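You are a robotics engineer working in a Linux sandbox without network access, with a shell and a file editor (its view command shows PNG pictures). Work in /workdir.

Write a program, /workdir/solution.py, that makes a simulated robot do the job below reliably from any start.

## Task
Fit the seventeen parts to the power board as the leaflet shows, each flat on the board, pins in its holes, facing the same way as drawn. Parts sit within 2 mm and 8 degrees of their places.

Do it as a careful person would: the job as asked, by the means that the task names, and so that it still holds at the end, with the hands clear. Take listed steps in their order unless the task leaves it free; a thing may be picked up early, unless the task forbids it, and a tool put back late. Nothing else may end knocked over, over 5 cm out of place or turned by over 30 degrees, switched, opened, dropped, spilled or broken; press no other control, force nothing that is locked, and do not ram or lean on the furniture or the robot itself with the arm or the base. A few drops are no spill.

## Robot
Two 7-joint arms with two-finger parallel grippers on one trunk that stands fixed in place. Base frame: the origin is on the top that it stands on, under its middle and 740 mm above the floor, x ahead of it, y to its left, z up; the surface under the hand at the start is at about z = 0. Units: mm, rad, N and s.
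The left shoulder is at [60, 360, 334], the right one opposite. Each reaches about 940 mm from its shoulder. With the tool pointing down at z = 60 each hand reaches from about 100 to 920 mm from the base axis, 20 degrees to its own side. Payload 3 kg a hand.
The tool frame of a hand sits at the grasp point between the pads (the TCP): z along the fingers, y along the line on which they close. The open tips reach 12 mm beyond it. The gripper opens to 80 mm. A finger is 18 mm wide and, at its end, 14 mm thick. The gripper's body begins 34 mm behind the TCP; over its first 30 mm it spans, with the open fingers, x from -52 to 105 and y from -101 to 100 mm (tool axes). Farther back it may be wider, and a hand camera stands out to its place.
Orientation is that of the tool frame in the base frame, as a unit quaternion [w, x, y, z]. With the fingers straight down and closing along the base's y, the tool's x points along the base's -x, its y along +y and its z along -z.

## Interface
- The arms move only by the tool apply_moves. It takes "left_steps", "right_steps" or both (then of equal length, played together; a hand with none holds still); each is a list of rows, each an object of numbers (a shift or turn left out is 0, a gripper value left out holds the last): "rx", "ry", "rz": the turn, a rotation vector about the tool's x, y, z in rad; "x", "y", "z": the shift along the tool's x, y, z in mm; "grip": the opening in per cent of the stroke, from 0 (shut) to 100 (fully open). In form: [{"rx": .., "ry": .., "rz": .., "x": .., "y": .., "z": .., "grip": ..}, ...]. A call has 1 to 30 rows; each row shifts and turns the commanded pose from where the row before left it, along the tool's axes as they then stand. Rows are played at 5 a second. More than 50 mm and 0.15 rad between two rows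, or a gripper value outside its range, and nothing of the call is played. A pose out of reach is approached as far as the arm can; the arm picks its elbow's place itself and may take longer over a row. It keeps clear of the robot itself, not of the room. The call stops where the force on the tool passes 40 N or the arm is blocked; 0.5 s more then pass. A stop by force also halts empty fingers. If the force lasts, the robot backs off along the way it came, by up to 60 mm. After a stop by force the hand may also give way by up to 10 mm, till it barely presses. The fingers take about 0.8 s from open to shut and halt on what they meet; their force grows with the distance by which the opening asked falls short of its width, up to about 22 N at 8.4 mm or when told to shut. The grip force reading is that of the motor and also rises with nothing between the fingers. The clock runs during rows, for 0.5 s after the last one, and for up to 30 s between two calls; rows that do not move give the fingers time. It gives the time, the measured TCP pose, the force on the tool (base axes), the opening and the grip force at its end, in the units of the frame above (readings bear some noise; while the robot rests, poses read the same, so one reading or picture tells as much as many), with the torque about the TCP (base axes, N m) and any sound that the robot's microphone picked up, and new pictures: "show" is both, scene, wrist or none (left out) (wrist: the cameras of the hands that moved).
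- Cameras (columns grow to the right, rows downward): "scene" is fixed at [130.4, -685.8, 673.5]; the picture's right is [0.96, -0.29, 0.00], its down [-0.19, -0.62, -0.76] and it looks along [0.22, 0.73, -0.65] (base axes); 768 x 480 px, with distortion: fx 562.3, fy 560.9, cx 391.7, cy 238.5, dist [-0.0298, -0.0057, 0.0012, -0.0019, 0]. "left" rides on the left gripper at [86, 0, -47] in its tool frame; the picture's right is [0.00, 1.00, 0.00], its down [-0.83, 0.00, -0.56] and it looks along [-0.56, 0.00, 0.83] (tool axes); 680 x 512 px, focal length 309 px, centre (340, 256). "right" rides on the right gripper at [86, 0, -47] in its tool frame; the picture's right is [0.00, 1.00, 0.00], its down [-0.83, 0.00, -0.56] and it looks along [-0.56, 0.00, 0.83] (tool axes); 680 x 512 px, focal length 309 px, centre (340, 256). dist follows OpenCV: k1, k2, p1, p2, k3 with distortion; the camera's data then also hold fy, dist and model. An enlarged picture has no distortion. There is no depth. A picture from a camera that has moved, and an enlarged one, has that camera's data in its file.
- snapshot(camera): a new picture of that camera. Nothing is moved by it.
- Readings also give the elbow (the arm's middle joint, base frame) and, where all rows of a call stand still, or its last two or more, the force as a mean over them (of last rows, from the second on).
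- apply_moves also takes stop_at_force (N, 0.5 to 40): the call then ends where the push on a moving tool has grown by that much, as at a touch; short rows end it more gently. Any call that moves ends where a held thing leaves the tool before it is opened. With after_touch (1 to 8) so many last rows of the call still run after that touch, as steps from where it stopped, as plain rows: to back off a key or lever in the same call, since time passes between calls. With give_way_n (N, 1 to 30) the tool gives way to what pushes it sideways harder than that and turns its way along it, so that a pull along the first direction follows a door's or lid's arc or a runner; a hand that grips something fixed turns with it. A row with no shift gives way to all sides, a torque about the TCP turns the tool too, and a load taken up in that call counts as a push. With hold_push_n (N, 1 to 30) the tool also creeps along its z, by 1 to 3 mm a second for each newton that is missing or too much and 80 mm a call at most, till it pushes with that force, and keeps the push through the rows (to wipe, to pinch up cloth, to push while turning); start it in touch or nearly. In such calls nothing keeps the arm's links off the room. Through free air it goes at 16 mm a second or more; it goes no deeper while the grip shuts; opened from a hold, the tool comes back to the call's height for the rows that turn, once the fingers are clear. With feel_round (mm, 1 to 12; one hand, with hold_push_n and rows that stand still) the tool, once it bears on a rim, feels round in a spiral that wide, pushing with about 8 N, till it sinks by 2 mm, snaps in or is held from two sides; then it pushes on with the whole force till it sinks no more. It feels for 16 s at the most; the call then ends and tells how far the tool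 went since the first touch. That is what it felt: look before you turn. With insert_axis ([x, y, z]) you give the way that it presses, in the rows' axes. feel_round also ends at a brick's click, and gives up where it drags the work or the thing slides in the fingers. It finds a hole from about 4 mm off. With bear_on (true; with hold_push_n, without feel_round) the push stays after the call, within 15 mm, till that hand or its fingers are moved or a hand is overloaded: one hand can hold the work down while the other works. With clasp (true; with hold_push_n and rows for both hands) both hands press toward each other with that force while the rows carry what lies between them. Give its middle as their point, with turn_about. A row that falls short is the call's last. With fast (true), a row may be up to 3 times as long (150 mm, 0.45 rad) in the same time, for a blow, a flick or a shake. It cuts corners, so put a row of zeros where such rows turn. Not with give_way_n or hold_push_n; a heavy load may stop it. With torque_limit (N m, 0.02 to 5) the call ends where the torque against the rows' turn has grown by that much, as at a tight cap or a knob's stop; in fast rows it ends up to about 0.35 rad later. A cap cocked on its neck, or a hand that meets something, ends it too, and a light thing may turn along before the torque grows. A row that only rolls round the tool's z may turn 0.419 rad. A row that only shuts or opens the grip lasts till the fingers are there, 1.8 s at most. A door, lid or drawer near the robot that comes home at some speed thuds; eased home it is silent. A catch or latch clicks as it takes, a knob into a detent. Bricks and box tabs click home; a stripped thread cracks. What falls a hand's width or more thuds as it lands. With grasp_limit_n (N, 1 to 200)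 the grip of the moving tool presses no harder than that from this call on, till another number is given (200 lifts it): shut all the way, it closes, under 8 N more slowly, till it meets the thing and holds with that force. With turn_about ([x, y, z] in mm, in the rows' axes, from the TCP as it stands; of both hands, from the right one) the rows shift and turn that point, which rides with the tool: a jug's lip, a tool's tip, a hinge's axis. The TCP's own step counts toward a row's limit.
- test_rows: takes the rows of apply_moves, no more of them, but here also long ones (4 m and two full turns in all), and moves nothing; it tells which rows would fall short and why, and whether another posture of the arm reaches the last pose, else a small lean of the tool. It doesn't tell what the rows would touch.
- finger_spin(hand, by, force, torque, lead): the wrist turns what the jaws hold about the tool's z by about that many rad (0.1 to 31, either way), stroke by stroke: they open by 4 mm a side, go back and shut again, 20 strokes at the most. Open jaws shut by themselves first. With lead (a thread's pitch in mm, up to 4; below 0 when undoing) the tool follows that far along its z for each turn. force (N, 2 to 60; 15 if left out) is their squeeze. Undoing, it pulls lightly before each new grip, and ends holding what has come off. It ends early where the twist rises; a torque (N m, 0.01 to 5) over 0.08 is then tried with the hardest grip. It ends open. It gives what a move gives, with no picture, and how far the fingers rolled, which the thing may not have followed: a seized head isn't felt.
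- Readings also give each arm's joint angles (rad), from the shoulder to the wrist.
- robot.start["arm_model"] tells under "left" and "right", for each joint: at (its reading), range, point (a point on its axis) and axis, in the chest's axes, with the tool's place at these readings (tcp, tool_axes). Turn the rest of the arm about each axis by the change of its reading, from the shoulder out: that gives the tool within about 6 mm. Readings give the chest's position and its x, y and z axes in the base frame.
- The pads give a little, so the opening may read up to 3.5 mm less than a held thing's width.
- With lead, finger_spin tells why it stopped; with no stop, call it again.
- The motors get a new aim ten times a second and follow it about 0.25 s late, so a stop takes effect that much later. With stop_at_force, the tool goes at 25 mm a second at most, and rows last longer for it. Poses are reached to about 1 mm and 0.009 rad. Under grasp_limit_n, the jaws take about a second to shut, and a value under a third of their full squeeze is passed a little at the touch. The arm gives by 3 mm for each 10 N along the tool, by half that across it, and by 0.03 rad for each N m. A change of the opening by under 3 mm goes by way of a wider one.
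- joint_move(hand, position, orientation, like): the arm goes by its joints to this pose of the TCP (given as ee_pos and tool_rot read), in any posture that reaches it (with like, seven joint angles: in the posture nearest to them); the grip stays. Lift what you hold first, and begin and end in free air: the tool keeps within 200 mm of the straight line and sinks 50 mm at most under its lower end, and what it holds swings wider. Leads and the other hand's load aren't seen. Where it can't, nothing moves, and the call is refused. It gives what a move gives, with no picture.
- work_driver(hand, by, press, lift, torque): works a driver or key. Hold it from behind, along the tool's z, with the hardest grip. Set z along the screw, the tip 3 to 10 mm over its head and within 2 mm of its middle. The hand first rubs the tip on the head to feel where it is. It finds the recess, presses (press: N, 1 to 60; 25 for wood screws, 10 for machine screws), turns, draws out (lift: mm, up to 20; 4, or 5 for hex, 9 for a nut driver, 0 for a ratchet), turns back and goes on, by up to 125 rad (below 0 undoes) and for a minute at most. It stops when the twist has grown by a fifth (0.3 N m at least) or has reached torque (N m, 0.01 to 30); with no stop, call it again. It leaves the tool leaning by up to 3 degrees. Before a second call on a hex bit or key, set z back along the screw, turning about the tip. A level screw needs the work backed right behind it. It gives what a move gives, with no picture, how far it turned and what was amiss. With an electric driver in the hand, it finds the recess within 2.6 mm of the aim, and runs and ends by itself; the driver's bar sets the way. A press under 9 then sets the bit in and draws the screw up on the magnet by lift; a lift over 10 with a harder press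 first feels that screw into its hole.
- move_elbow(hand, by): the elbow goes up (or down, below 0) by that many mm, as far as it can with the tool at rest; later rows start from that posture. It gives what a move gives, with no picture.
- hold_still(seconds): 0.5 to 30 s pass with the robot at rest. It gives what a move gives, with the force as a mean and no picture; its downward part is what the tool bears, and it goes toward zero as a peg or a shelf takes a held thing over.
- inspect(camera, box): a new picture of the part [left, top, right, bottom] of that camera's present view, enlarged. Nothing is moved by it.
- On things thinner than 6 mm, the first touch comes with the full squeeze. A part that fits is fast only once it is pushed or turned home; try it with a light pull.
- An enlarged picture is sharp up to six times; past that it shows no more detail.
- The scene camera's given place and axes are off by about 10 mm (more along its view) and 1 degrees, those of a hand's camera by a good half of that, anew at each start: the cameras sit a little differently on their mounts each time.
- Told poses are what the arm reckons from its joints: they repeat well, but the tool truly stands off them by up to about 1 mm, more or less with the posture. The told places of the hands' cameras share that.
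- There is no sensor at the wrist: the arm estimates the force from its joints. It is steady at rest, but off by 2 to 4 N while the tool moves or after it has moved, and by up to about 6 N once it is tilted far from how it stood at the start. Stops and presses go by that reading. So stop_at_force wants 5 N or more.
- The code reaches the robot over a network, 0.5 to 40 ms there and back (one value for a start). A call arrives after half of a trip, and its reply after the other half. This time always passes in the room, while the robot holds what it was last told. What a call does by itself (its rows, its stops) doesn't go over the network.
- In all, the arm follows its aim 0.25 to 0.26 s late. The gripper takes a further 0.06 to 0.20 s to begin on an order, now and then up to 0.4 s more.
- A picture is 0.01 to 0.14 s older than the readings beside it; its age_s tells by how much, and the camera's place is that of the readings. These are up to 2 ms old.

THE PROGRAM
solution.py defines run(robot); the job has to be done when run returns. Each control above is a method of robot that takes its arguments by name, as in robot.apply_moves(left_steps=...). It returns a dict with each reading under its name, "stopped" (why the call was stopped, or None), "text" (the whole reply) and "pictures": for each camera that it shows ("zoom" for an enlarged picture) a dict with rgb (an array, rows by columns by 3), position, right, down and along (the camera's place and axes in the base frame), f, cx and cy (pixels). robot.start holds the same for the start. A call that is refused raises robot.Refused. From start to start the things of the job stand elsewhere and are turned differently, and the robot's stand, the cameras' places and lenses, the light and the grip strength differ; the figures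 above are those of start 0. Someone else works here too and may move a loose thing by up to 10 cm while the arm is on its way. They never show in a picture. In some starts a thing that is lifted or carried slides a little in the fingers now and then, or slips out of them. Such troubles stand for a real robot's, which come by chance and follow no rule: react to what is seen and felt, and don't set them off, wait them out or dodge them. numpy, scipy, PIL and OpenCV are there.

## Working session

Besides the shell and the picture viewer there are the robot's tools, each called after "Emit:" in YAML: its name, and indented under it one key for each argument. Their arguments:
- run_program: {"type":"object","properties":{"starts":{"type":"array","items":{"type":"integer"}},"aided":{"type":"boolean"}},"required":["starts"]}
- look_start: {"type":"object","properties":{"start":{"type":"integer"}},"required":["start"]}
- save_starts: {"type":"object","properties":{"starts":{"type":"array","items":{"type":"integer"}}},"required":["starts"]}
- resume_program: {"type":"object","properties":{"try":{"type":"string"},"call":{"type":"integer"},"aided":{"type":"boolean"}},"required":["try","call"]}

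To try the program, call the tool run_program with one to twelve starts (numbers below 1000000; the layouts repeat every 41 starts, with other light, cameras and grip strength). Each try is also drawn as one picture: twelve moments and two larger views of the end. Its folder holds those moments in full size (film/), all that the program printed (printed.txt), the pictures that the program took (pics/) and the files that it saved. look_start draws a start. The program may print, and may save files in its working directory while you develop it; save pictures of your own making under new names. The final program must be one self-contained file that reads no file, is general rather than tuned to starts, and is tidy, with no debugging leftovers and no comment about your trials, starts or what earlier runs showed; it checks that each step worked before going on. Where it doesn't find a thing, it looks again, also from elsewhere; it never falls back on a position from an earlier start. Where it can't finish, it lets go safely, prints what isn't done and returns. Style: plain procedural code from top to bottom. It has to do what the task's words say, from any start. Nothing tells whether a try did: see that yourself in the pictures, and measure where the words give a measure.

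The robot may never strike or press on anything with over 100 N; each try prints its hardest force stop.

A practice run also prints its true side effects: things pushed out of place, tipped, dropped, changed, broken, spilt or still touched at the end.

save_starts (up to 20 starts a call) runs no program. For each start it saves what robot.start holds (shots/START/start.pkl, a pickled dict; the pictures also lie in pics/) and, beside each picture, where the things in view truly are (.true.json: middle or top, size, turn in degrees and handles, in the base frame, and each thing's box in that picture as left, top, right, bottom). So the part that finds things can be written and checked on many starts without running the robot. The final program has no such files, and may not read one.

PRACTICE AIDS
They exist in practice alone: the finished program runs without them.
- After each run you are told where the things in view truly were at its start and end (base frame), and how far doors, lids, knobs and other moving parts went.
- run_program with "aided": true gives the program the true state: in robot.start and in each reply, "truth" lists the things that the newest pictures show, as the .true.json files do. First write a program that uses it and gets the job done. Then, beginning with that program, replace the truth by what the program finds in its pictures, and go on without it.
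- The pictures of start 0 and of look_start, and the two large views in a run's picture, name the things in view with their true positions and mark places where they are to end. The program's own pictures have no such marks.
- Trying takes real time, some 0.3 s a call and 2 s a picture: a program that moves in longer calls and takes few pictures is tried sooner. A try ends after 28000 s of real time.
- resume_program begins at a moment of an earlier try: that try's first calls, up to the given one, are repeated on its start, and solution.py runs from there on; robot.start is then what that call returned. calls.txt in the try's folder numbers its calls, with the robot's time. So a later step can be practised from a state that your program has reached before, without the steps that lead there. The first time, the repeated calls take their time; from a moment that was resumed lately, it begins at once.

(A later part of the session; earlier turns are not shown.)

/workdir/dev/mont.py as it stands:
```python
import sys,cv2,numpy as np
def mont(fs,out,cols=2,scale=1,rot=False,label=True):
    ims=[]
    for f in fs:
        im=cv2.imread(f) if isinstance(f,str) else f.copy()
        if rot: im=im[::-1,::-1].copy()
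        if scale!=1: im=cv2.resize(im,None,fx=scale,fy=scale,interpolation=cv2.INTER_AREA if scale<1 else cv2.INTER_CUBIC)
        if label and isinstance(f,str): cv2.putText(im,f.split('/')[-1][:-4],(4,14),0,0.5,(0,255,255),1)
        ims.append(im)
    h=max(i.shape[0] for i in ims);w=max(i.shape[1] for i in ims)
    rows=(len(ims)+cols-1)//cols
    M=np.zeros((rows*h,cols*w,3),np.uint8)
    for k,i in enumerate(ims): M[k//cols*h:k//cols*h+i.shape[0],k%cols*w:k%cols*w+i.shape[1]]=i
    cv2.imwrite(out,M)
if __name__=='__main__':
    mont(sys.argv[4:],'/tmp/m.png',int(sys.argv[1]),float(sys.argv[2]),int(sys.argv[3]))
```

```bash
cd /workdir; cat src/40_vision*; cat dev/dbg.py; cat dev/lg.sh dev/mk.sh
```

```text
# ---------------------------------------------------------------- pictures

def camera_of(picture):
    return picture.tool @ cell.mounts[picture.hand]


def pixels(picture, points):
    """Where the points show in the picture."""
    local = apply(inverse(camera_of(picture)), points)
    return local[..., :2] / np.maximum(local[..., 2:], 1.0) * picture.focal + picture.centre


def rays(picture, places):
    """The directions, in the base frame, in which the picture's pixels look; each is 1 deep."""
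    flat = (np.asarray(places, float) - picture.centre) / picture.focal
    return np.concatenate([flat, np.ones_like(flat[..., :1])], -1) @ camera_of(picture)[:3, :3].T


def on_level(picture, places, height):
    """The points at that height that the pixels show."""
    eye, directions = camera_of(picture)[:3, 3], rays(picture, places)
    return eye + directions * (height - eye[2]) / np.minimum(directions[..., 2:], -1e-3)


def take_picture(hand, point=None, span=0.0):
    """A picture from the hand's camera: its whole view, or enlarged so that it is span high round the point."""
    picture = SimpleNamespace(hand=hand, tool=tool(hand), opening=width_of(hand), focal=309.0, centre=(340, 256))
    if point is None:
        shot = cell.robot.snapshot(camera=hand)["pictures"][hand]
    else:
        depth = apply(inverse(camera_of(picture)), point)[2]
        half = np.array([340, 256]) * np.clip(picture.focal * span / depth / 512, 1 / 6, 0.99)
        middle = np.clip(pixels(picture, point), half, (680, 512) - half)
        shot = cell.robot.inspect(camera=hand, box=np.r_[middle - half, middle + half].tolist())["pictures"]["zoom"]
    picture.rgb, picture.focal, picture.centre = shot["rgb"], shot["f"], np.array([shot["cx"], shot["cy"]]) - 0.5
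    return picture


def backdrop(view, things):
    """For each pixel, the paint and the distance of the nearest known thing: table, fixture, part or robot."""
    rows, columns = view.rgb.shape[:2]
    places = np.stack(np.meshgrid(np.arange(columns), np.arange(rows)), -1)
    eye, directions = camera_of(view)[:3, 3], unit(rays(view, places)).astype(np.float32)
    distance = eye[2] / np.maximum(-directions[..., 2], 1e-3)
    paints = np.full((rows, columns), PAINT_NAMES.index("table"))
    solids = [(paint, thing.pose, corners) for thing in things for paint, corners in SOLIDS[thing.kind]
              if thing.kind not in PINS]
    boxes = [(thing.pose @ pose, half, 0.7) for thing in things if thing.kind in PINS
             for pose, half, _ in BOUNDS[thing.kind]]
    boxes += [(view.tool @ pose, half, margin + 0.5) for pose, half, margin in finger_boxes(view.opening)]
    boxes += [(pose, half, 0.85 * margin) for pose, half, margin in furniture()[2:] if margin < 100]
    solids += [("any", pose, grid(*zip(-half - margin, half + margin))) for pose, half, margin in boxes]
    for paint, pose, corners in solids:
        corners = apply(pose, corners)
        spots = pixels(view, corners)
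        (left, top), (right, bottom) = np.clip([spots.min(0), spots.max(0) + 2], 0, (columns, rows)).astype(int)
        if left < right and top < bottom:
            window = np.s_[top:bottom, left:right]
            planes = np.unique(ConvexHull(corners - eye).equations.round(4), axis=0).astype(np.float32)
            rates = np.moveaxis(directions[window] @ planes[:, :3].T, 2, 0) + 1e-9
            reach = -planes[:, 3, None, None] / rates
            enter = np.where(rates < 0, reach, 0).max(0)
            hit = (enter > 0) & (enter < np.where(rates > 0, reach, np.inf).min(0)) & (enter < distance[window])
            distance[window][hit], paints[window][hit] = enter[hit], PAINT_NAMES.index(paint)
    return paints, distance


def paint_misses(colours, shade):
    """How far each pixel's colour is from each paint; from 1 on, it is not that paint, even in that deep a shade."""
    hue, saturation, brightness = cv2.split(cv2.cvtColor(colours, cv2.COLOR_RGB2HSV))
    level = np.log(brightness + 0.02)
    misses = []
    for own_hue, stray, pale, deep, dark, light in PAINTS.values():
        miss = np.maximum(float(np.log(dark * shade + 1e-3)) - level, level - float(np.log(light))) / 0.25
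        miss = np.maximum(miss, np.maximum(pale - saturation, saturation - deep) / 0.12)
        misses.append(np.maximum(miss, (np.abs(np.abs(np.abs(hue - own_hue) - 180) - 180) - stray) / 10))
    return np.maximum(np.array(misses, np.float32), 0)


def slopes(colours, blur):
    """The colours' slopes along the columns and the rows, in units of the picture's grain."""
    smooth = np.log(cv2.GaussianBlur(colours, (0, 0), blur) + 0.3)
    across, down = cv2.Scharr(smooth, -1, 1, 0, scale=1 / 32), cv2.Scharr(smooth, -1, 0, 1, scale=1 / 32)
    grain = 1.5 * np.median(np.sqrt((across ** 2 + down ** 2).sum(2))[::3, ::3]) + 0.004
    return across / grain, down / grain


def edge_field(colours):
    """The thin edges of a picture: their strength times the cosine and the sine of twice their angle."""
    across, down = slopes(colours, 0.7)
    field = np.dstack([(down ** 2 - across ** 2).sum(2), -2 * (across * down).sum(2)])
    strength, angle = np.sqrt(length(field)), np.arctan2(-field[..., 1], -field[..., 0]) / 2
    thin = cv2.Canny(*[np.int16(100 * strength * wave(angle)) for wave in (np.cos, np.sin)], 80, 160, L2gradient=True)
    return (unit(field) * ((thin > 0) * strength ** 2 / (strength ** 2 + 2.0))[..., None]).astype(np.float32)


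def prepare(picture, things, point=None, reach=50.0, grain=0.4, lenient=False):
    """A piece of the picture round the point, with its edges and with what speaks for and against each paint."""
    view = SimpleNamespace(**vars(picture))
    if point is not None:
        scale = picture.focal / apply(inverse(camera_of(picture)), point)[2]
        limits = np.array(picture.rgb.shape[1::-1])
        low = np.clip(pixels(picture, point) - reach * scale, 0, limits - 24).astype(int)
        high = np.clip(pixels(picture, point) + reach * scale, low + 24, limits).astype(int)
        zoom = min(1 / (scale * grain), 1.0)
        view.rgb = cv2.resize(picture.rgb[low[1]:high[1], low[0]:high[0]].astype(np.float32), None, fx=zoom, fy=zoom,
                              interpolation=cv2.INTER_AREA)
        view.focal, view.centre = picture.focal * zoom, (picture.centre - low + 0.5) * zoom - 0.5
    view.paints, view.distance = backdrop(view, things)
    colours = (view.rgb / cell.tints[picture.hand]).astype(np.float32)
    expected = np.array([GROUND_BRIGHTNESS.get(name, 0) for name in PAINTS])[view.paints]
    if (expected > 0).mean() > 0.05:
        colours /= np.float32(np.quantile(colours.max(2)[expected > 0] / expected[expected > 0], 0.55) + 1e-3)
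    misses = paint_misses(cv2.GaussianBlur(colours, (0, 0), 0.7), 0.4 if lenient else 1.0)
    matches = np.maximum(1 - misses, 0)
    bare = np.take_along_axis(matches, view.paints[None], 0)
    evidence = matches * (1 - bare) - (1 - matches) * np.clip(misses / 3, bare, 1)
    view.evidence = np.minimum(evidence, PAINT_WORTH[:, None, None])
    borders = cv2.morphologyEx(view.paints.astype(np.uint8), cv2.MORPH_GRADIENT, np.ones((5, 5)))
    busy = (borders > 0) | ~np.isin(view.paints, [PAINT_NAMES.index(name) for name in ("table", "foam")])
    field = edge_field(colours) * np.where(busy, 0.9 if lenient else 0.5, 1).astype(np.float32)[..., None]
    blurred = [cv2.GaussianBlur(field, (0, 0), blur) * blur * 2.6 for blur in (4.0, 2.0, 1.0)]
    view.fields = [field / np.maximum(length(field), 1)[..., None] for field in blurred]
    view.colours = colours
    return view


# ---------------------------------------------------------------- matching models to pictures

def agreement(kind, poses, views, level):
    """How well the views agree with a thing in each pose, and the most that they could; level 0 is rough, 3 exact."""
    model, middle = cell.models[kind], MIDDLES[kind]
    scores, ideal = np.zeros(len(poses)), np.zeros(len(poses))
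    for view in views:
        local = inverse(camera_of(view)) @ poses
        eyes = -np.einsum("nij,ni->nj", local[:, :3, :3], local[:, :3, 3])
        if level == 3:
            drawn = np.array([sketch(model, eye, 500) for eye in eyes])
        else:
            used, which = np.unique(((eyes - middle) @ DIRECTIONS.T).argmax(1), return_inverse=True)
            for index in set(used) - set(model.sketches):
                model.sketches[index] = sketch(model, middle + 400 * model.spacing * DIRECTIONS[index], 120)
            drawn = np.array([model.sketches[index][:, ::3 - level] for index in used])[which]
        turn, shift = local[:, :3, :3].astype(np.float32), local[:, :3, 3:].astype(np.float32)
        edges, along, faces = turn @ drawn[:, :3] + shift, turn @ drawn[:, 3:6], turn @ drawn[:, 6:9] + shift
        (edge_spots, edge_seen), (face_spots, face_seen) = spots_of(view, edges), spots_of(view, faces)
        right, down = (along[:, :2] * edges[:, 2:] - edges[:, :2] * along[:, 2:]).swapaxes(0, 1)
        field = view.fields[min(level, 2)].reshape(-1, 2).take(edge_spots, 0)
        lined = (field[..., 0] * (right ** 2 - down ** 2) + field[..., 1] * 2 * right * down) / (right ** 2 + down ** 2 + 1e-9)
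        paints = drawn[:, 9].astype(np.int32)
        painted = view.evidence.take(paints * view.paints.size + face_spots)
        edge_weight, face_weight = drawn[:, 10, 0], drawn[:, 11, 0] * 0.15 / model.spacing
        scores += edge_weight * ((lined - 0.25) * edge_seen).mean(1) + face_weight * (painted * face_seen).mean(1)
        shown = 0.3 + 0.7 * np.maximum(edge_seen.mean(1), face_seen.mean(1))
        ideal += shown * (0.75 * edge_weight + face_weight * PAINT_WORTH[paints].mean(1))
    return scores / len(views), ideal / len(views)


def spots_of(view, points):
    """The pixel numbers of points given in the camera's axes, and whether they are in the view and not hidden."""
    rows, columns = view.paints.shape
    scale = np.float32(view.focal) / np.maximum(points[:, 2], 1)
    column = (points[:, 0] * scale + np.float32(view.centre[0] + 0.5)).astype(np.int32)
    row = (points[:, 1] * scale + np.float32(view.centre[1] + 0.5)).astype(np.int32)
    inside = (column > 0) & (column < columns) & (row > 0) & (row < rows)
    spots = (row * columns + column) * inside
    return spots, inside & ((points ** 2).sum(1) < (view.distance.take(spots) + 5) ** 2)


def map_ground():
    """Notes the least and the greatest height of the ground near each mm: for bodies, and for pins, which sink in."""
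    heights = np.zeros((2400, 1000), np.uint8)
    tops = [apply(plate.pose @ pose, half * [(1, 1, 1), (1, -1, 1), (-1, -1, 1), (-1, 1, 1)])
            for plate in cell.fixtures[:3] for pose, half, _ in BOUNDS[plate.kind]]
    for corners in sorted(tops, key=lambda corners: corners[:, 2].mean()):
        cv2.fillConvexPoly(heights, np.int32(np.round(corners[:, :2] + (200, 1200))), round(corners[:, 2].mean()))
    pierced = heights * (heights != FOAM_TOP)
    for board in cell.fixtures[:1]:
        columns, rows = np.int32(np.round(apply(board.pose, board.holes)[:, :2] + (200, 1200))).T
        pierced[rows, columns] = 0
    cell.ground = np.array([[cv2.erode(layer, np.ones((size, size))), cv2.dilate(heights, np.ones((5, 5)))]
                            for layer, size in ((heights, 5), (pierced, 15))])


def ground_at(points, layer=0):
    columns, rows = np.moveaxis(np.clip(points[..., :2] + (200.5, 1200.5), 0, (999, 2399)).astype(int), -1, 0)
    return cell.ground[layer].reshape(2, -1).take(rows * 1000 + columns, 1)


def lowered(kind, poses):
    """The poses moved up or down until the part touches what is under it."""
    if kind not in PINS:
        return poses
    body, pins = apply(poses, cell.models[kind].body), apply(poses, cell.models[kind].tips)
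    rises = np.maximum((ground_at(body) - body[..., 2]).max(-1), (ground_at(pins, 1) - pins[..., 2]).max(-1))
    poses = poses.copy()
    poses[:, 2, 3] += np.clip(0, *rises)
    return poses


def nudged(kind, poses, changes):
    """The poses shifted and turned about the thing's middle, along the base's axes."""
    result = frame(turn=changes[..., 3:]) @ poses
    result[..., :3, 3] += apply(poses, MIDDLES[kind]) + changes[..., :3] - apply(result, MIDDLES[kind])
    return result


def levelled(kind, pose):
    """The pose turned onto the side of the part that it is nearest to lying on."""
    up = pose[:3, np.abs(pose[2, :3]).argmax()]
    axis = np.cross(up * np.sign(up[2]), (0, 0, 1))
    return nudged(kind, pose, np.r_[0, 0, 0, unit(axis) * np.arcsin(length(axis))])


def mismatch(kind, poses, pose):
    """The distance of the middles and the angle between poses, where a half turn that changes nothing doesn't count."""
    first, second = poses @ frame(MIDDLES[kind]), pose @ frame(MIDDLES[kind])
    distance, angle = apart(first, second)
    if kind == "buzzer":
        angle = np.arccos(np.clip(first[..., :3, 2] @ second[:3, 2], -1, 1))
    elif kind not in POLAR_KINDS:
        angle = np.minimum(angle, apart(first, second @ spin(2, np.pi))[1])
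    return distance, angle


def quality_of(kind, pose, views):
    return np.divide(*agreement(kind, pose[None], views, 3))[0]


def lead_of(kind, poses, scores):
    """By how much the best pose beats those that are turned otherwise."""
    return scores.max() - scores[mismatch(kind, poses, poses[scores.argmax()])[1] > 0.5].max(initial=0)


def best_of(kind, poses, views):
    return poses[agreement(kind, poses, views, 3)[0].argmax()]


def best_few(kind, poses, scores, count, distance, angle):
    """The best poses that differ from each other by the distance or the angle."""
    poses, kept = poses[np.argsort(-scores)[:1500]], []
    while len(poses) and len(kept) < count:
        kept.append(poses[0])
        distances, angles = mismatch(kind, poses, poses[0])
        poses = poses[(distances > distance) | (angles > angle)]
    return np.array(kept)


def climb(kind, poses, views, level, spread, rounds, resting=True):
    """Improves each pose by trying ever smaller random changes."""
    for index in range(rounds):
        changes = cell.random.normal(size=(len(poses), 24, 6)) * spread * 0.8 ** index
        changes *= cell.random.random(changes.shape) < 0.6
        changes[:, 0] = 0
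        tried = nudged(kind, poses[:, None], changes).reshape(-1, 4, 4)
        tried = lowered(kind, tried) if resting else tried
        scores = agreement(kind, tried, views, level)[0].reshape(len(poses), -1)
        poses = tried.reshape(len(poses), -1, 4, 4)[np.arange(len(poses)), scores.argmax(1)]
    return poses, scores.max(1)


def search(kind, seeds, views, spread, resting=True):
    """The few poses near the seeds that agree best with the views."""
    seeds = lowered(kind, seeds) if resting else seeds
    poses = best_few(kind, seeds, agreement(kind, seeds, views, 0)[0], 24, 2.5 * spread[0], 0.45)
    poses = best_few(kind, *climb(kind, poses, views, 0, spread, 4, resting), 10, spread[0], 0.25)
    poses = best_few(kind, *climb(kind, poses, views, 1, spread * 0.5, 5, resting), 4, spread[0], 0.25)
    return best_few(kind, *climb(kind, poses, views, 2, spread * 0.25, 4, False), 3, spread[0], 0.25)


def polish(kind, pose, views, slack=(3, 3, 3, 0.2, 0.2, 0.2), reaches=(3, 2, 1.5, 1, 1)):
    """Draws the model's edges onto the nearest edges in the views; slack is how far the given pose may be off."""
    model, total, steps = cell.models[kind], np.zeros(6), np.arange(-7, 7.1, 0.5)
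    outlines = [outline(model, apply(inverse(pose), camera_of(view)[:3, 3])) for view in views]
    for reach in reaches:
        normal = np.diag(1 / np.square(slack))
        pull = -normal @ total
        for view, edges in zip(views, outlines):
            if not hasattr(view, "slopes"):
                view.slopes = slopes(view.colours, 0.7)
            points = apply(pose, edges[:, :3])
            spots = pixels(view, points)
            across = unit(pixels(view, apply(pose, edges[:, :3] + 0.1 * edges[:, 3:])) - spots) @ [(0, 1), (-1, 0)]
            line = (spots[:, None] + steps[:, None] * across[:, None]).astype(np.float32)
            right, down = (cv2.remap(slope, line, None, cv2.INTER_CUBIC) for slope in view.slopes)
            cosine, sine = across.T[:, :, None, None]
            strength = np.maximum(length(right * cosine + down * sine) - length(down * cosine - right * sine), 0)
            before, here, after = strength[:, :-2], strength[:, 1:-1], strength[:, 2:]
            worth = (here > before) * (here >= after) * here ** 2 / (here ** 2 + 6) * np.exp(-(steps[1:-1] / reach) ** 2 / 2)
            at = np.arange(len(points)), worth.argmax(1)
            offsets = steps[1:-1][at[1]] + 0.25 * (after - before)[at] / np.maximum((2 * here - before - after)[at], 1e-6)
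            weights = worth[at] * spots_of(view, apply(inverse(camera_of(view)), points).T[None])[1][0] * 0.5
            moves = np.stack([((pixels(view, points + 0.1 * axis) - spots) * across).sum(1) * 10 for axis in np.eye(3)], 1)
            rates = np.c_[moves, np.cross(points - apply(pose, MIDDLES[kind]), moves)]
            normal += rates.T @ (rates * weights[:, None])
            pull += rates.T @ (np.clip(offsets, -8, 8) * weights)
        change = np.linalg.solve(normal, pull)
        pose, total = nudged(kind, pose, change), total + change
    return pose


def quarter_turns(kind):
    """The ways to turn a part onto another of its sides."""
    turns = frame(turn=Rotation.create_group("O").as_rotvec())
    return np.concatenate([turns @ roll for roll in spin(2, np.radians((0, 30, 60) if kind in ROUND_KINDS else (0,)))])


def view_merits(kind, pose, views):
    """Each view's agreement with the pose, and the most that it could be, where each view may be off by about a mm."""
    shifted = [polish(kind, pose, [view], (0.1, 0.1, 0.1, 1e-3, 1e-3, 1e-3), (3, 2, 1)) for view in views]
    return [np.mean(agreement(kind, np.array([pose, own]), [view], 3), 1) for own, view in zip(shifted, views)]


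def rolled_can(pose, views, trust=0.0):
    """A can's pose rolled to where its pins show and where blue is lacking on its side and top rim, and its lead."""
    kind, angles = "can capacitor", np.radians(np.arange(-180, 180, 4))
    rings = [((0, -11, height), (0, -1, 0), 0.4, 1) for height in (10, 24)] + [((0, -9.8, 32), (0, 0, 1), 0.2, 2)]
    scores = -trust * np.minimum(np.abs(angles), 1)
    for view in views:
        poses = polish(kind, pose, [view], (0.5, 0.5, 0.5, 1e-3, 1e-3, 1e-3), (5, 3, 2, 1)) @ spin(2, angles)
        local, blue = inverse(camera_of(view)) @ poses, 0
        for place, normal, glancing, weight in rings:
            points = apply(local, place)
            (spots,), (seen,) = spots_of(view, points.T[None])
            facing = np.clip(3 * (-(unit(points) * (local[:, :3, :3] @ normal)).sum(1) - glancing), 0, 1)
            blue += weight * facing * seen * view.evidence[PAINT_NAMES.index("blue")].take(spots)
        scores += (agreement(kind, poses, [view], 3)[0] - sum(np.roll(blue, by) for by in range(-7, 8))) / len(views)
    poses = pose @ spin(2, angles)
    return poses[scores.argmax()], lead_of(kind, poses, scores)


def fit_part(kind, views, point, reach=10.0, guess=None):
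    """The part of that kind near the point as the views show it, with its score and its lead over other poses."""
    middle, turns = frame(MIDDLES[kind]), quarter_turns(kind)
    spread = np.array([2.5, 2.5, 2.5, 0.2, 0.2, 0.2])
    rests = (spin(2, np.radians((0, 22, 45, 68)))[:, None] @ turns).reshape(-1, 4, 4) @ inverse(middle)
    steps = np.linspace(-reach, reach, int(reach / 2.5) + 1)
    seeds = (frame(point + grid(steps, steps, [0]))[:, None] @ rests).reshape(-1, 4, 4)
    poses = [polish(kind, pose, views) for pose in [*search(kind, seeds, views, spread), guess] if pose is not None]
    best = best_of(kind, np.array(poses), views)
    alike = np.abs(np.abs(turns[:, :3, :3]) @ SIZES[kind] - SIZES[kind]).max(1) < 5.5
    alike = np.abs(turns[:, 2, 2]) > 0.9 if kind in ROUND_KINDS else alike
    flips, scores = climb(kind, best @ middle @ turns[alike] @ inverse(middle), views, 2, spread * 0.3, 3, False)
    others = [*best_few(kind, flips, scores, 4, 3, 0.4), *lowered(kind, levelled(kind, best)[None])]
    poses = np.array(poses + [polish(kind, pose, views) for pose in others])
    merits = np.array([view_merits(kind, pose, views) for pose in poses])
    scores, ideal = merits.mean(1).T
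    hovers = np.abs(lowered(kind, poses) - poses)[:, 2, 3]
    scores -= np.clip(hovers - 2, 0, 5) * 0.05 * ideal
    index = scores.argmax()
    pose, lead = poses[index], lead_of(kind, poses, scores)
    if kind == "can capacitor":
        pose, own_lead = rolled_can(pose, views)
        lead = min(own_lead, scores[index] - scores[poses[:, :3, 2] @ pose[:3, 2] < 0.9].max(initial=0))
    shares = sorted(np.divide(*merits[index].T))
    quality = np.mean(shares + shares[1:2]) if len(views) > 2 else np.mean(shares + shares[:1]) * (len(views) / 2) ** 2
    if hovers[index] < 4:
        pose = polish(kind, lowered(kind, pose[None])[0], views, (1, 1, 0.06, 0.05, 0.05, 0.05), (3, 2, 1.5, 1))
    return SimpleNamespace(kind=kind, pose=pose, score=scores[index], quality=quality, lead=lead, doubt=0.5, place=None,
                           checked=False, laid=False)



# ---- development layer
import pickle, time, os
np.set_printoptions(suppress=True, precision=1, linewidth=170)
cv2.setNumThreads(1)
class _Stop(BaseException): pass
_MOUNT={};_LIMIT=[1500];_LOG=[];_TAG=['x'];_TRUTH=[[]]
def dbg(*a):
    with open('dbg.txt','a') as f: print(f"[{cell.reading['clock']:.0f}|{time.process_time():.0f}|{len(_LOG)}]",*a,file=f)
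_take=take_picture
def take_picture(hand,point=None,span=0.0):
    p=_take(hand,point,span);n=len(_LOG);p.number=n
    cv2.imwrite(f'v{n:03d}.png',p.rgb[:,:,::-1],[cv2.IMWRITE_PNG_COMPRESSION,1])
    _LOG.append(dict(tag=_TAG[0],hand=hand,cam=dict(f=p.focal,cx=p.centre[0]+.5,cy=p.centre[1]+.5),file=f'v{n:03d}.png',tool=p.tool,width=p.opening,point=point,span=span,truth=_TRUTH[0],clock=cell.reading['clock'],load=cell.load[hand] and (cell.load[hand].kind,cell.load[hand].in_hand.copy()),fixtures=[t.pose.copy() for t in cell.fixtures],
        parts=[SimpleNamespace(kind=t.kind,pose=t.pose.copy(),doubt=t.doubt) for t in cell.parts if t is not cell.load[hand]]))
    _save()
    return p
def _save():
    pickle.dump(_LOG,open('log.pkl','wb'))
    pickle.dump({k:getattr(cell,k) for k in('mounts','tints','boards','fixtures','wall','unknown')},open('cell.pkl','wb'))
class _Spy:
    def __init__(s,r): s.r=r;s.Refused=r.Refused;s.start=r.start;s.n=0
    def __getattr__(s,name):
        def f(**k):
            s.n+=1
            if cell.reading['clock']>_LIMIT[0]: raise _Stop()
            try: r=getattr(s.r,name)(**k)
            except s.Refused as e:
                dbg('REFUSED',s.n,name,str(e)[:60],k.get('hand'),'hand' in k and np.round(joints_of(k['hand']),2).tolist(),np.round(k.get('like',0),2).tolist(),np.round(k.get('position',0)).tolist());raise
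            if name in('inspect','snapshot'):
                h=k['camera'];d=length(np.subtract(r.get(h+'_ee_pos',cell.reading[h+'_ee_pos']),cell.reading[h+'_ee_pos']));P=list(r['pictures'].values())[0]
                d2=apply(inverse(tool(h)),np.array(P['position'],float));d2=length(d2-_MOUNT.setdefault(h,d2))
                if max(d,d2)>.3: dbg('CREEP',round(d,1),round(d2,1),P.get('age_s'))
            if r.get('truth'): _TRUTH[0]=r['truth']
            if r.get('stopped') and 'stop_at_force' not in k: dbg('STOPPED',s.n,name,str(r['stopped'])[:200])
            return r
        return f
_settle=settle
def settle(hand,goal):
    ok=_settle(hand,goal)
    if not ok and not cell.reading['stopped']: dbg('SHORT',cell.robot.n,hand,np.round(apart(tool(hand),goal),2).tolist(),goal[:3,3],np.round(joints_of(hand),2).tolist(),[l[:200] for l in cell.reading['text'].split('\n') if not l.startswith(('left','right','chest','clock','stops so'))])
    return ok
def pdesc(p):
    if p is None: return 'None'
    k=p.way.held@p.grasp;t=np.degrees(np.arctan2(p.grasp[2,0],-p.grasp[2,2]))
    return f"{p.target.plate.kind.upper() if p.target else 'lay%d'%moves_left(p.rest.up[2])} c{p.cost:.1f} w{p.way.width:.0f}/{p.way.span:.0f} t{np.degrees(np.arcsin(k[2,0])):.0f},{np.degrees(np.arcsin(k[2,1])):.0f}"+(f">{t+np.degrees(p.lean):.0f} l{np.degrees(p.lean):.0f}" if p.target else f">{np.degrees(p.rest.tilt):.0f}")
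#--
def _d(t,pose=None):
    pose=t.pose if pose is None else pose
    return f"{t.kind[:6]}{apply(pose,MIDDLES[t.kind]).round().astype(int).tolist()}t{np.degrees(np.arccos(np.clip(pose[2,2],-1,1))):.0f}y{np.degrees(np.arctan2(pose[1,0],pose[0,0])):.0f}"
def _delta(kind,a,b): return np.r_[apply(a,MIDDLES[kind])-apply(b,MIDDLES[kind]),np.degrees(turn_of(a@inverse(b)))].round(1).tolist()
def _wrap(name,after,before=None):
    f=globals()[name]
    def g(*a,**k):
        old=_TAG[0];_TAG[0]=name;pre=before(*a) if before else None
        r=f(*a,**k);_TAG[0]=old
        m=after(r,pre,*a)
        if m is not None: dbg(name,m)
        return r
    globals()[name]=g
_FIT=[None];_Q=[]
_wrap('fit_part',lambda r,p,*a:_FIT.__setitem__(0,r))
_wrap('quality_of',lambda r,p,*a:_Q.append(round(float(r),2)))
_wrap('survey',lambda r,p:f"{len(cell.parts)} missing {[k for k in PINS if missing(k)]} weak {[(_d(t),round(float(t.quality),2)) for t in cell.parts if t.quality<.3]}")
_wrap('look_again',lambda r,p,pt,*a:f"{pt.round()} {len(cell.parts)} new {[_d(t) for t in cell.parts if not any(t is o for o in p)]}",lambda *a:list(cell.parts))
_wrap('examine',lambda r,p,h,t:f"{r} {h[0]} {_d(t)} q{_FIT[0].quality:.2f} l{_FIT[0].lead:.0f} moved {np.round(mismatch(t.kind,t.pose,p)*np.array([1,57.3])).tolist()} {_err(t.kind,t.pose)}",lambda h,t:t.pose.copy())
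_wrap('pick_up',lambda r,p,h,t,pl:f"{r} #{p} {pdesc(pl)} q{_Q} w{width_of(h)}",lambda *a:(_Q.clear(),cell.robot.n)[1])
_NAME={'heat sink':'heat sink','transformer':'transformer','striped relay':'relay','terminal block':'terminal block','can capacitor':'can capacitor','ring choke':'choke','film capacitor':'film capacitor','round buzzer':'buzzer','wide white socket':'white socket','small red socket':'red socket'}
def _err(kind,pose):
    c=apply(pose,[0,0,(SIZES[kind][2]-4.5)/2]);T=[t for t in _TRUTH[0] if _NAME.get(t['name'])==kind and 'centre' in t]
    if not T: return ''
    t=min(T,key=lambda t:length(c-t['centre']));per=360 if kind in POLAR_KINDS else 180
    return f"ERR{(c-t['centre']).round(1).tolist()}t{np.degrees(np.arccos(np.clip(pose[2,2],-1,1)))-t.get('tilt',0):.0f}y{(np.degrees(np.arctan2(pose[1,0],pose[0,0]))-t.get('yaw',0)+per/2)%per-per/2:.0f}"
_wrap('measure_hold',lambda r,p,h:f"{_Q} {_delta(cell.load[h].kind,cell.load[h].in_hand,p)} {_err(cell.load[h].kind,tool(h)@cell.load[h].in_hand)}",lambda h:(_Q.clear(),cell.load[h].in_hand.copy())[1])
_wrap('fit_holes',lambda r,p,pic,pl,sl:f"{r[1]} {(r[0]-pl.pose)[:3,3]}" if sl[0]==1 else None)
_wrap('plan_end',lambda r,p,h,pl:pdesc(r))
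_wrap('touch_down',lambda r,p,h,g,*a:f"{(tool(h)-g)[:3,3]} F{cell.reading[h+'_contact_force']} {'stop' if 'the force' in str(cell.reading['stopped']) else cell.reading['stopped'] or ''}" if cell.reading['stopped'] or a==(1,) else None)
_wrap('feel_for_holes',lambda r,p,h:f"{(tool(h)-p)[:3,3]} F{cell.reading[h+'_contact_force']} {str(cell.reading['stopped'] or '')[30:70]}",lambda h:tool(h))
_wrap('press_home',lambda r,p,h,pl,s:f"{(tool(h)-p)[:3,3]} F{cell.reading[h+'_contact_force']} w{width_of(h)}",lambda h,*a:tool(h))
_wrap('set_down',lambda r,p,h,pl:f"{r} {_d(p)}",lambda h,pl:cell.load[h])
_wrap('pried',lambda r,p,t,T,w:f'lift {r[1]:.1f} a{np.degrees(apart(T,r[0])[1]):.0f}' if _TAG[0]=='lift_out' else None)
_wrap('find_pad',lambda r,p,h,pad:f"{h[0]} {pad.pose[1,3]:.0f} {_delta('pad',pad.pose,p)}" if apart(pad.pose,p)[0]>4 else 'LOST' if apart(pad.pose,p)[0]==0 else None,lambda h,pad:pad.pose.copy())
_wrap('holes_seen',lambda r,p,h,pad:pad and r)
_wrap('lift_out',lambda r,p,*a:None if r else 'FAILED')
_wrap('check_board',lambda r,p:f'{open_places()}')
_wrap('insert',lambda r,p,h,pl:'FAILED' if r is None else None)
_wrap('low_way',lambda r,p,h,e:'NONE' if r is None else None)
def _state(part,place):
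    d={k:v for k,v in vars(cell).items() if k not in('robot','models','ground','reading')}
    for t in cell.parts: t.views=[]
    pickle.dump((d,cell.reading|{'pictures':{}}),open(f'state{cell.robot.n}.pkl','wb'));dbg('-- move',cell.robot.n,_d(part))
_wrap('move_part',lambda r,p,t,pl:None if r else 'NO PLAN',_state)
_wrap('is_seated',lambda r,p,k,s,v:f"{r} {_Q} {_err(k,s)}",lambda *a:_Q.clear())
_wrap('fill',lambda r,p,pl:f"==== {r} {pl}")
_wrap('find_way',lambda r,p,h,e:None if r is not None else f"NONE {h} {np.round(joints_of(h),2).tolist()} {np.round(e,2).tolist()} {tool(h)[:3,3]} {links(h,e)[6,:3,3]}")
_run=run
def run(robot):
    try: _run(_Spy(robot))
    except _Stop: print('limit')
    print(round(cell.reading['clock']),round(time.process_time()),len(_LOG))

def _resume(robot,run,n):
    d,r=pickle.load(open(f'/workdir/runs/{run}/state{n}.pkl','rb'));vars(cell).update(d)
    cell.robot=robot;robot.n=n;cell.reading=robot.start;cell.models={k:build_model(k) for k in SOLIDS};map_ground()
def _near(*p): return min(cell.parts,key=lambda t:length(middle_of(t)[:2]-p))
#!/bin/bash
# lg.sh run [from-time] [to-time] [exclude]
awk -F'[][|]' -v a=${2:-0} -v b=${3:-99999} '$2>=a&&$2<=b' /workdir/runs/$1/dbg.txt | sed -e 's/, /,/g' -e 's/|[0-9]*|/|/' -e 's/it found no way there; nothing moved//' -e 's/; the commanded.*//' -e 's/  */ /g' | grep -v -E "${4:-measure_hold|examine True|plan_end|fit_holes|is_seated True}" | cut -c1-${5:-170}
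#!/bin/bash
cd /workdir; cat src/*.py > solution.py; [ "$1" = final ] || cat dev/dbg.py $1 >> solution.py; python3 -c "import ast;ast.parse(open('solution.py').read())"; wc -l solution.py
```

```bash
cd /workdir; dev/lg.sh 022_start4 600 1000 "fit_holes|is_seated True" 190
```

```text
[603|123] pick_up True #429 BOARD c5.3 w23/23 t0,-0>-0 l0 q[0.79] w22.4
[603|124] measure_hold [] [-0.9,0.1,-0.8,0.0,-0.8,-0.0] ERR[1.3,-0.6,-0.3]t1y0
[603|124] plan_end BOARD c1.5 w23/23 t1,-0>1 l-0
[603|124] low_way NONE
[603|124] REFUSED 439 joint_move left [0.18,0.34,1.23,2.82,2.13,-0.38,-0.8] [0.53,-0.05,0.61,2.48,1.06,0.54,-1.04] [251.0,-117.0,234.0]
[612|126] measure_hold [] [-0.2,0.1,0.0,0.0,0.8,-0.0] ERR[-1.7,-0.2,-0.8]t-0y0
[617|126] touch_down [-0.7 -0.8 0.3] F[-3.4,-2.2,2.9] 
[617|127] measure_hold [] [0.3,0.0,0.0,0.0,0.5,-0.0] ERR[-0.7,-0.2,-0.5]t0y-0
[619|127] press_home [-0.1 -0.7 0. ] F[-2.4,1.2,3.0] w22.4
[622|128] fill ==== True ('terminal block',-16,-52)
[622|128] -- move 453 termin[360,187,6]t89y-72
[639|130] examine True r termin[360,187,7]t90y-72 q0.59 l50 moved [0.0,2.0] ERR[-0.4,2.1,-0.4]t-0y-0
[651|131] pick_up True #462 lay2 c16.5 w23/23 t-4,1>-4 q[0.74] w22.0
[651|132] measure_hold [] [-0.2,0.6,0.1,0.1,0.8,-0.0] ERR[-1.1,1.7,-0.3]t0y-0
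[651|132] plan_end lay2 c14.2 w22/22 t-5,1>-4
[658|132] set_down True termin[249,161,24]t90y-62
[658|132] -- move 478 termin[249,161,24]t90y-62
[665|135] examine True r termin[249,160,24]t90y-61 q0.67 l52 moved [0.0,0.0] ERR[-0.7,1.2,-0.5]t-0y-0
[676|136] pick_up True #484 lay2 c22.0 w23/23 t4,0>4 q[0.72] w22.0
[676|137] measure_hold [] [-0.5,0.4,0.2,0.0,0.5,-0.0] ERR[-1.3,0.5,-0.1]t-1y-0
[676|137] plan_end lay2 c21.2 w22/22 t3,0>3
[682|137] set_down True termin[249,182,24]t90y-61
[682|137] -- move 498 termin[249,182,24]t90y-61
[689|140] examine True r termin[250,183,25]t90y-62 q0.56 l51 moved [1.0,0.0] ERR[-0.7,0.8,-0.5]t-0y-1
[699|141] pick_up True #504 lay2 c23.4 w23/23 t-37,-0>-34 q[0.72] w22.0
[699|142] measure_hold [] [0.1,0.4,-0.2,0.0,0.0,-0.0] ERR[-1.2,0.2,0.2]t-0y-0
[699|142] plan_end lay2 c21.3 w22/22 t-38,-0>-34
[705|142] set_down True termin[250,181,24]t90y-62
[705|142] -- move 518 termin[250,181,24]t90y-62
[719|145] examine True l termin[252,181,25]t90y-62 q0.72 l69 moved [2.0,0.0] ERR[-0.4,0.0,-0.3]t0y-1
[728|146] pick_up True #526 lay2 c22.6 w23/23 t49,-0>48 q[0.68] w22.4
[728|147] measure_hold [] [-0.1,0.1,0.1,0.0,-0.6,-0.0] ERR[-0.3,0.2,-0.2]t-0y0
[728|147] plan_end lay2 c21.2 w23/23 t50,-0>48
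[732|147] touch_down [-0.2 -0.2 -0.5] F[-0.2,-1.3,1.1] stop
[734|147] set_down True termin[250,180,24]t90y-62
[734|147] -- move 540 termin[250,180,24]t90y-62
[750|150] examine True r termin[250,182,25]t91y-62 q0.71 l64 moved [1.0,1.0] ERR[-0.4,1.6,-0.4]t1y0
[760|151] pick_up True #550 lay2 c23.3 w23/23 t16,-0>15 q[0.7] w22.0
[760|152] measure_hold [] [-0.5,0.6,-0.1,-0.1,0.6,0.1] ERR[-0.6,2.2,-0.0]t2y-0
[760|152] plan_end lay2 c21.2 w22/22 t16,-1>14
[766|152] set_down True termin[271,221,24]t90y-62
[766|152] -- move 564 termin[271,221,24]t90y-62
[772|155] examine True r termin[271,221,24]t90y-62 q0.73 l65 moved [0.0,0.0] ERR[-0.7,2.2,-0.6]t0y-0
[782|156] pick_up True #570 lay2 c23.2 w23/23 t49,-0>48 q[0.78] w22.4
[782|157] measure_hold [] [-0.1,0.5,-0.1,0.0,-0.1,0.0] ERR[-0.7,0.9,-0.2]t-0y0
[782|157] plan_end lay2 c21.2 w23/23 t49,-0>48
[789|157] set_down True termin[251,241,24]t90y-91
[789|157] -- move 584 termin[251,241,24]t90y-91
[805|160] examine True l termin[252,239,25]t91y-91 q0.73 l69 moved [2.0,1.0] ERR[-0.4,0.1,-0.5]t1y-0
[820|161] pick_up True #593 lay2 c23.1 w23/23 t-34,-0>-34 q[0.59] w22.0
[820|162] measure_hold [] [-0.0,0.2,0.2,-0.1,1.3,0.1] ERR[-0.2,-0.2,-0.8]t-1y-0
[820|162] plan_end lay2 c21.2 w22/22 t-36,-0>-34
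[825|162] set_down True termin[253,240,24]t90y-92
[825|162] -- move 609 termin[253,240,24]t90y-92
[839|165] examine True l termin[253,240,25]t90y-92 q0.68 l62 moved [1.0,1.0] ERR[-0.4,0.6,-0.3]t0y-0
[850|166] pick_up True #618 lay2 c24.1 w23/23 t23,0>22 q[0.76] w22.0
[850|167] measure_hold [] [-0.4,0.1,0.0,0.0,-0.2,-0.0] ERR[0.5,0.1,-0.3]t-0y-0
[850|167] plan_end lay2 c21.2 w22/22 t23,0>23
[858|167] set_down True termin[252,220,24]t90y-122
[858|167] -- move 633 termin[252,220,24]t90y-122
[873|170] examine True r termin[251,222,24]t90y-121 q0.76 l67 moved [2.0,1.0] ERR[-0.9,1.2,-0.5]t0y1
[886|171] pick_up True #642 lay2 c23.4 w23/23 t-34,-1>-34 q[0.39] w22.0
[886|172] measure_hold [] [-0.5,0.5,-0.8,-0.0,0.5,0.0] ERR[-2.2,1.3,0.7]t-0y1
[886|172] plan_end lay2 c21.2 w22/22 t-35,-1>-34
[893|172] set_down True termin[251,222,24]t90y-121
[893|172] -- move 656 termin[251,222,24]t90y-121
[905|175] examine True r termin[253,221,25]t90y-122 q0.70 l60 moved [2.0,2.0] ERR[-0.2,1.5,-0.1]t-0y-0
[918|176] pick_up True #666 lay2 c24.5 w23/23 t-4,-2>-4 q[0.72] w22.0
[918|177] measure_hold [] [-0.6,0.4,0.1,-0.1,0.8,0.0] ERR[-1.7,1.3,0.2]t-1y-0
[918|177] plan_end lay2 c21.2 w22/22 t-5,-2>-5
[924|177] set_down True termin[230,162,24]t90y-122
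[924|177] -- move 681 termin[230,162,24]t90y-122
[937|180] examine True l termin[231,161,25]t91y-121 q0.76 l68 moved [2.0,1.0] ERR[-0.4,0.5,-0.1]t1y-0
[946|181] pick_up True #689 lay2 c22.4 w23/23 t35,0>34 q[0.72] w22.0
[946|182] measure_hold [] [-0.5,0.1,0.3,0.1,-0.1,-0.0] ERR[-0.4,0.1,0.2]t1y-0
[946|182] plan_end lay2 c21.2 w22/22 t35,0>34
[951|182] touch_down [-0.1 -0.6 -0. ] F[0.5,-2.2,1.3] stop
[953|182] set_down True termin[189,141,24]t90y-152
[953|182] -- move 703 termin[189,141,24]t90y-152
[968|185] examine True r termin[188,143,24]t90y-151 q0.74 l71 moved [2.0,1.0] ERR[-0.8,1.1,-0.8]t-0y1
[980|186] pick_up True #713 lay2 c22.4 w23/23 t-19,-0>-19 q[0.75] w22.0
[980|187] measure_hold [] [-0.1,0.5,-0.4,-0.0,0.2,0.0] ERR[-2.4,2.1,-0.3]t-0y1
[980|187] plan_end lay2 c21.2 w22/22 t-19,-0>-19
[984|187] touch_down [-0.4 -0.1 0.6] F[-0.4,-0.2,0.4] stop
[986|187] set_down True termin[189,143,24]t90y-152
[986|187] fill ==== False ('terminal block',-54,-52)
[986|187] -- move 727 relay[315,-7,13]t1y-71
[991|189] examine True r relay[315,-6,13]t1y-72 q0.63 l97 moved [1.0,2.0] ERR[-0.6,1.0,-0.3]t1y-1
[999|190] pick_up True #731 BOARD c1.3 w15/16 t1,0>-0 l0 q[0.67] w15.2
[999|191] measure_hold [] [-0.0,0.4,-0.2,0.0,0.6,-0.0] ERR[-0.2,0.6,-0.4]t2y-1
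[999|191] plan_end BOARD c0.5 w16/16 t1,-0>-1 l0
```

```bash
cd /workdir; cat dev/see.py; cat dev/lib.py; cat dev/ed.py; cat dev/sm.py
```

```text
# see.py run t0 t1 [tagregex] : montage of the pictures between two clocks
exec(open('/workdir/dev/lib.py').read())
import re
run=sys.argv[1];a,b=float(sys.argv[2]),float(sys.argv[3]);pat=sys.argv[4] if len(sys.argv)>4 else '.'
L=[e for e in pickle.load(open(f'/workdir/runs/{run}/log.pkl','rb')) if a<=e['clock']<=b and re.search(pat,e['tag'])][:int(sys.argv[5]) if len(sys.argv)>5 else 6]
ims=[]
for e in L:
    im=cv2.imread(f'/workdir/runs/{run}/'+e['file'])[::-1,::-1];im=np.clip(im*(120/max(np.median(im),30)),0,255).astype(np.uint8)
    ims.append(label(cv2.resize(im,(425,320),interpolation=cv2.INTER_AREA),f"{e['file']} {e['tag']} {e['clock']:.0f}"))
while len(ims)%3: ims.append(ims[0]*0)
cv2.imwrite(sys.argv[6] if len(sys.argv)>6 else '/tmp/m.png',np.vstack([np.hstack(ims[i:i+3]) for i in range(0,len(ims),3)]))
import glob,sys,os,pickle,time,json
os.environ.setdefault('OMP_NUM_THREADS','1');os.environ.setdefault('OPENBLAS_NUM_THREADS','1')
for _f in sorted(glob.glob('/workdir/src/*.py')): exec(compile(open(_f).read(),_f,'exec'))
cv2.setNumThreads(1)
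sys.path.insert(0,'/workdir/dev')
from mont import mont
np.set_printoptions(suppress=True,precision=2,linewidth=170)
def init():
    cell.wall=610;cell.barred={h:[] for h in HANDS};cell.refuted=[];cell.tried=[];cell.fixtures=[];cell.parts=[];cell.unknown=[];cell.load={h:None for h in HANDS}
    cell.mounts={h:CAMERA_MOUNT for h in HANDS};cell.tints={h:np.ones(3)*100 for h in HANDS}
    if not hasattr(cell,'models'): cell.models={k:build_model(k) for k in SOLIDS}
    cell.random=np.random.default_rng(0);map_ground()
def loadpics(run):
    out=[]
    for e in pickle.load(open(f'/workdir/runs/{run}/log.pkl','rb')):
        if e['hand'] not in HANDS: continue
        if 'r' in e: cell.reading=e['r'];e['tool']=tool(e['hand']);e['width']=width_of(e['hand'])
        c=e['cam']
        out.append(SimpleNamespace(hand=e['hand'],tool=e['tool'],opening=e['width'],focal=c['f'],centre=np.array([c['cx'],c['cy']])-.5,rgb=cv2.imread(f'/workdir/runs/{run}/'+e['file'])[:,:,::-1].copy(),tag=e['tag'],file=e['file'],e=e))
    return out
def overlay(pic,things,point=None,reach=32,size=340,color=(255,0,255),bright=1.0):
    im=np.clip(pic.rgb[:,:,::-1]*bright,0,255).astype(np.uint8).copy();z=1;lo=np.zeros(2)
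    if point is not None:
        s=pic.focal/apply(inverse(camera_of(pic)),point)[2];z=size/(2*reach*s);lo=pixels(pic,point)-reach*s
        im=cv2.warpAffine(im,np.array([[z,0,-lo[0]*z],[0,z,-lo[1]*z]]),(size,size),flags=cv2.INTER_CUBIC)
    for t in things:
        e=outline(cell.models[t.kind],apply(inverse(t.pose),camera_of(pic)[:3,3]))
        uv=np.round((pixels(pic,apply(t.pose,e[:,:3]))-lo)*z).astype(int)
        ok=(uv>=0).all(1)&(uv[:,0]<im.shape[1])&(uv[:,1]<im.shape[0]);im[uv[ok,1],uv[ok,0]]=color
    return im[::-1,::-1].copy()
def desc(t):
    c=apply(t.pose,[0,0,(SIZES[t.kind][2]-4.5)/2*(t.kind in PINS)])
    return f"{t.kind[:8]:8s} {np.round(c,1)} yaw {np.degrees(np.arctan2(t.pose[1,0],t.pose[0,0])):.1f} tilt {np.degrees(np.arccos(np.clip(t.pose[2,2],-1,1))):.1f}"+(f" s {t.score:.0f} q {t.quality:.2f} lead {t.lead:.0f}" if hasattr(t,'lead') else '')
def label(im,s):
    cv2.putText(im,s,(3,12),0,0.4,(0,255,255),1);return im
NAME={'heat sink':'heat sink','transformer':'transformer','striped relay':'relay','terminal block':'terminal block','can capacitor':'can capacitor','ring choke':'choke','film capacitor':'film capacitor','round buzzer':'buzzer','wide white socket':'white socket','small red socket':'red socket'}
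RUNS={s:f'{"009" if s in(4,9,11) else "010"}_start{s}' for s in range(12)}
def loadrun(run):
    init()
    for k,v in pickle.load(open(f'/workdir/runs/{run}/cell.pkl','rb')).items(): setattr(cell,k,v)
    if not hasattr(cell.fixtures[0],'holes'):
        cell.fixtures[0].holes=holes_for(PLACES)
        for p in cell.fixtures[1:3]: p.pose=p.pose@frame((0,0,18),(0,0,-np.pi/2));p.holes=np.zeros((0,3))
        cell.boards={h:SimpleNamespace(kind='board',pose=b,holes=holes_for(PLACES)) for h,b in cell.boards.items()}
    cell.unknown=cell.unknown[:1];map_ground();return loadpics(run)
def errs(f,t):
    c=apply(f.pose,[0,0,(SIZES[f.kind][2]-4.5)/2]);d=c-t['centre']
    tilt=np.degrees(np.arccos(np.clip(f.pose[2,2],-1,1)))-t.get('tilt',0)
    per=360 if f.kind in POLAR_KINDS else 180
    y=(np.degrees(np.arctan2(f.pose[1,0],f.pose[0,0]))-t['yaw']+per/2)%per-per/2
    return d,tilt,(0 if f.kind=='buzzer' or abs(f.pose[2,0])>.9 else y)
def fake():
    cell.reading={'clock':0}
    for h in HANDS:
        T=links(h,PARKED)[6];x,y,z,w=Rotation.from_matrix(T[:3,:3]).as_quat()
        cell.reading.update({h+'_joint angles':PARKED,h+'_ee_pos':T[:3,3],h+'_tool_rot':[w,x,y,z],h+'_grip_width':80})
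def loadstate(run,n):
    init();d,r=pickle.load(open(f'/workdir/runs/{run}/state{n}.pkl','rb'));vars(cell).update(d);cell.reading=r;map_ground()
_s=open('/workdir/dev/dbg.py').read();exec(_s[_s.index('def pdesc'):].split('\n#--')[0])
def near(p): return min(cell.parts,key=lambda t:length(middle_of(t)[:2]-p[:2]))
def at(run,n):
    "picture n of a run with the known things of that moment"
    if getattr(at,'run',None)!=run:
        init()
        for k,v in pickle.load(open(f'/workdir/runs/{run}/cell.pkl','rb')).items(): setattr(cell,k,v)
        at.run=run;at.L=pickle.load(open(f'/workdir/runs/{run}/log.pkl','rb'));map_ground()
    e=at.L[n];c=e['cam'];cell.parts=list(e['parts'])
    if any(np.abs(f.pose-p).max()>.01 for f,p in zip(cell.fixtures,e['fixtures'])):
        for f,p in zip(cell.fixtures,e['fixtures']): f.pose=p
        map_ground()
    return SimpleNamespace(hand=e['hand'],tool=e['tool'],opening=e['width'],focal=c['f'],centre=np.array([c['cx'],c['cy']])-.5,rgb=cv2.imread(f'/workdir/runs/{run}/'+e['file'])[:,:,::-1].copy(),tag=e['tag'],e=e)
def fit_pad_holes(pad, pictures):
    """Finds which kit's holes a pad has and just where they lie, from the picture that shows it best."""
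    picture = min(pictures, key=lambda picture: length(pixels(picture, pad.pose[:3, 3]) - (340, 256)))
    kits = [SimpleNamespace(kind="pad", pose=pad.pose, holes=holes_for(kit)) for kit in KITS]
    poses, counts = zip(*[fit_holes(picture, kit, (3, 3, 0.1, 1e-4, 1e-4, 0.03)) for kit in kits])
    if max(counts) > 5:
        pad.pose, pad.holes = poses[np.argmax(counts)], kits[np.argmax(counts)].holes

def sub(f,a,b,all=False):
    f='/workdir/'+f;s=open(f).read(); assert s.count(a)>=1,(f,a); open(f,'w').write(s.replace(a,b) if all else s.replace(a,b,1))
def cut(f,a,b,new):
    f='/workdir/'+f;s=open(f).read();i=s.index(a);j=s.index(b,i) if b else len(s);open(f,'w').write(s[:i]+new+s[j:])
HEAD,GEO,ARM,MOD,VIS,LOOK,FIND,PLAN,HAND,RUN=['src/'+n+'.py' for n in '00_head 10_geom 20_arm 30_models 40_vision 50_look 55_find 60_plan 70_handle 80_run'.split()]
DBG='dev/dbg.py'
import sys,re,glob
for run in sorted(glob.glob(f'/workdir/runs/{sys.argv[1]}_*'),key=lambda r:int(r.split('start')[-1])):
    out='';t=0
    for l in open(run+'/dbg.txt'):
        m=re.match(r'\[(\d+)\|',l)
        if not m: continue
        t=int(m[1]);l=l[l.index(']')+2:]
        for k,c in (('pick_up True','p'),('pick_up False','X'),('examine False','E'),('set_down True','d'),('set_down False','D'),('insert FAILED','I'),('feel_for','f'),('is_seated True','s'),('is_seated False','Z'),('survey','V'),('move_part NO','N'),('REFUSED','R'),('find_way NONE','w'),('SHORT','h'),('plan_end None','0'),('free_from','L')):
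            if l.startswith(k): out+=c
        if 'left the tool' in l: out+='!'
        if 'passed its limit' in l or 'blocked' in l: out+='#'
        if l.startswith('fill'): out+=f"{'=' if 'True' in l else '≠'}{l.split(chr(39))[1][:3]}{t} "
    print(run.split('start')[-1]+':',re.sub(r'(.)\1{3,}',lambda m:f'{m[1]}*{len(m[0])}',out))
```

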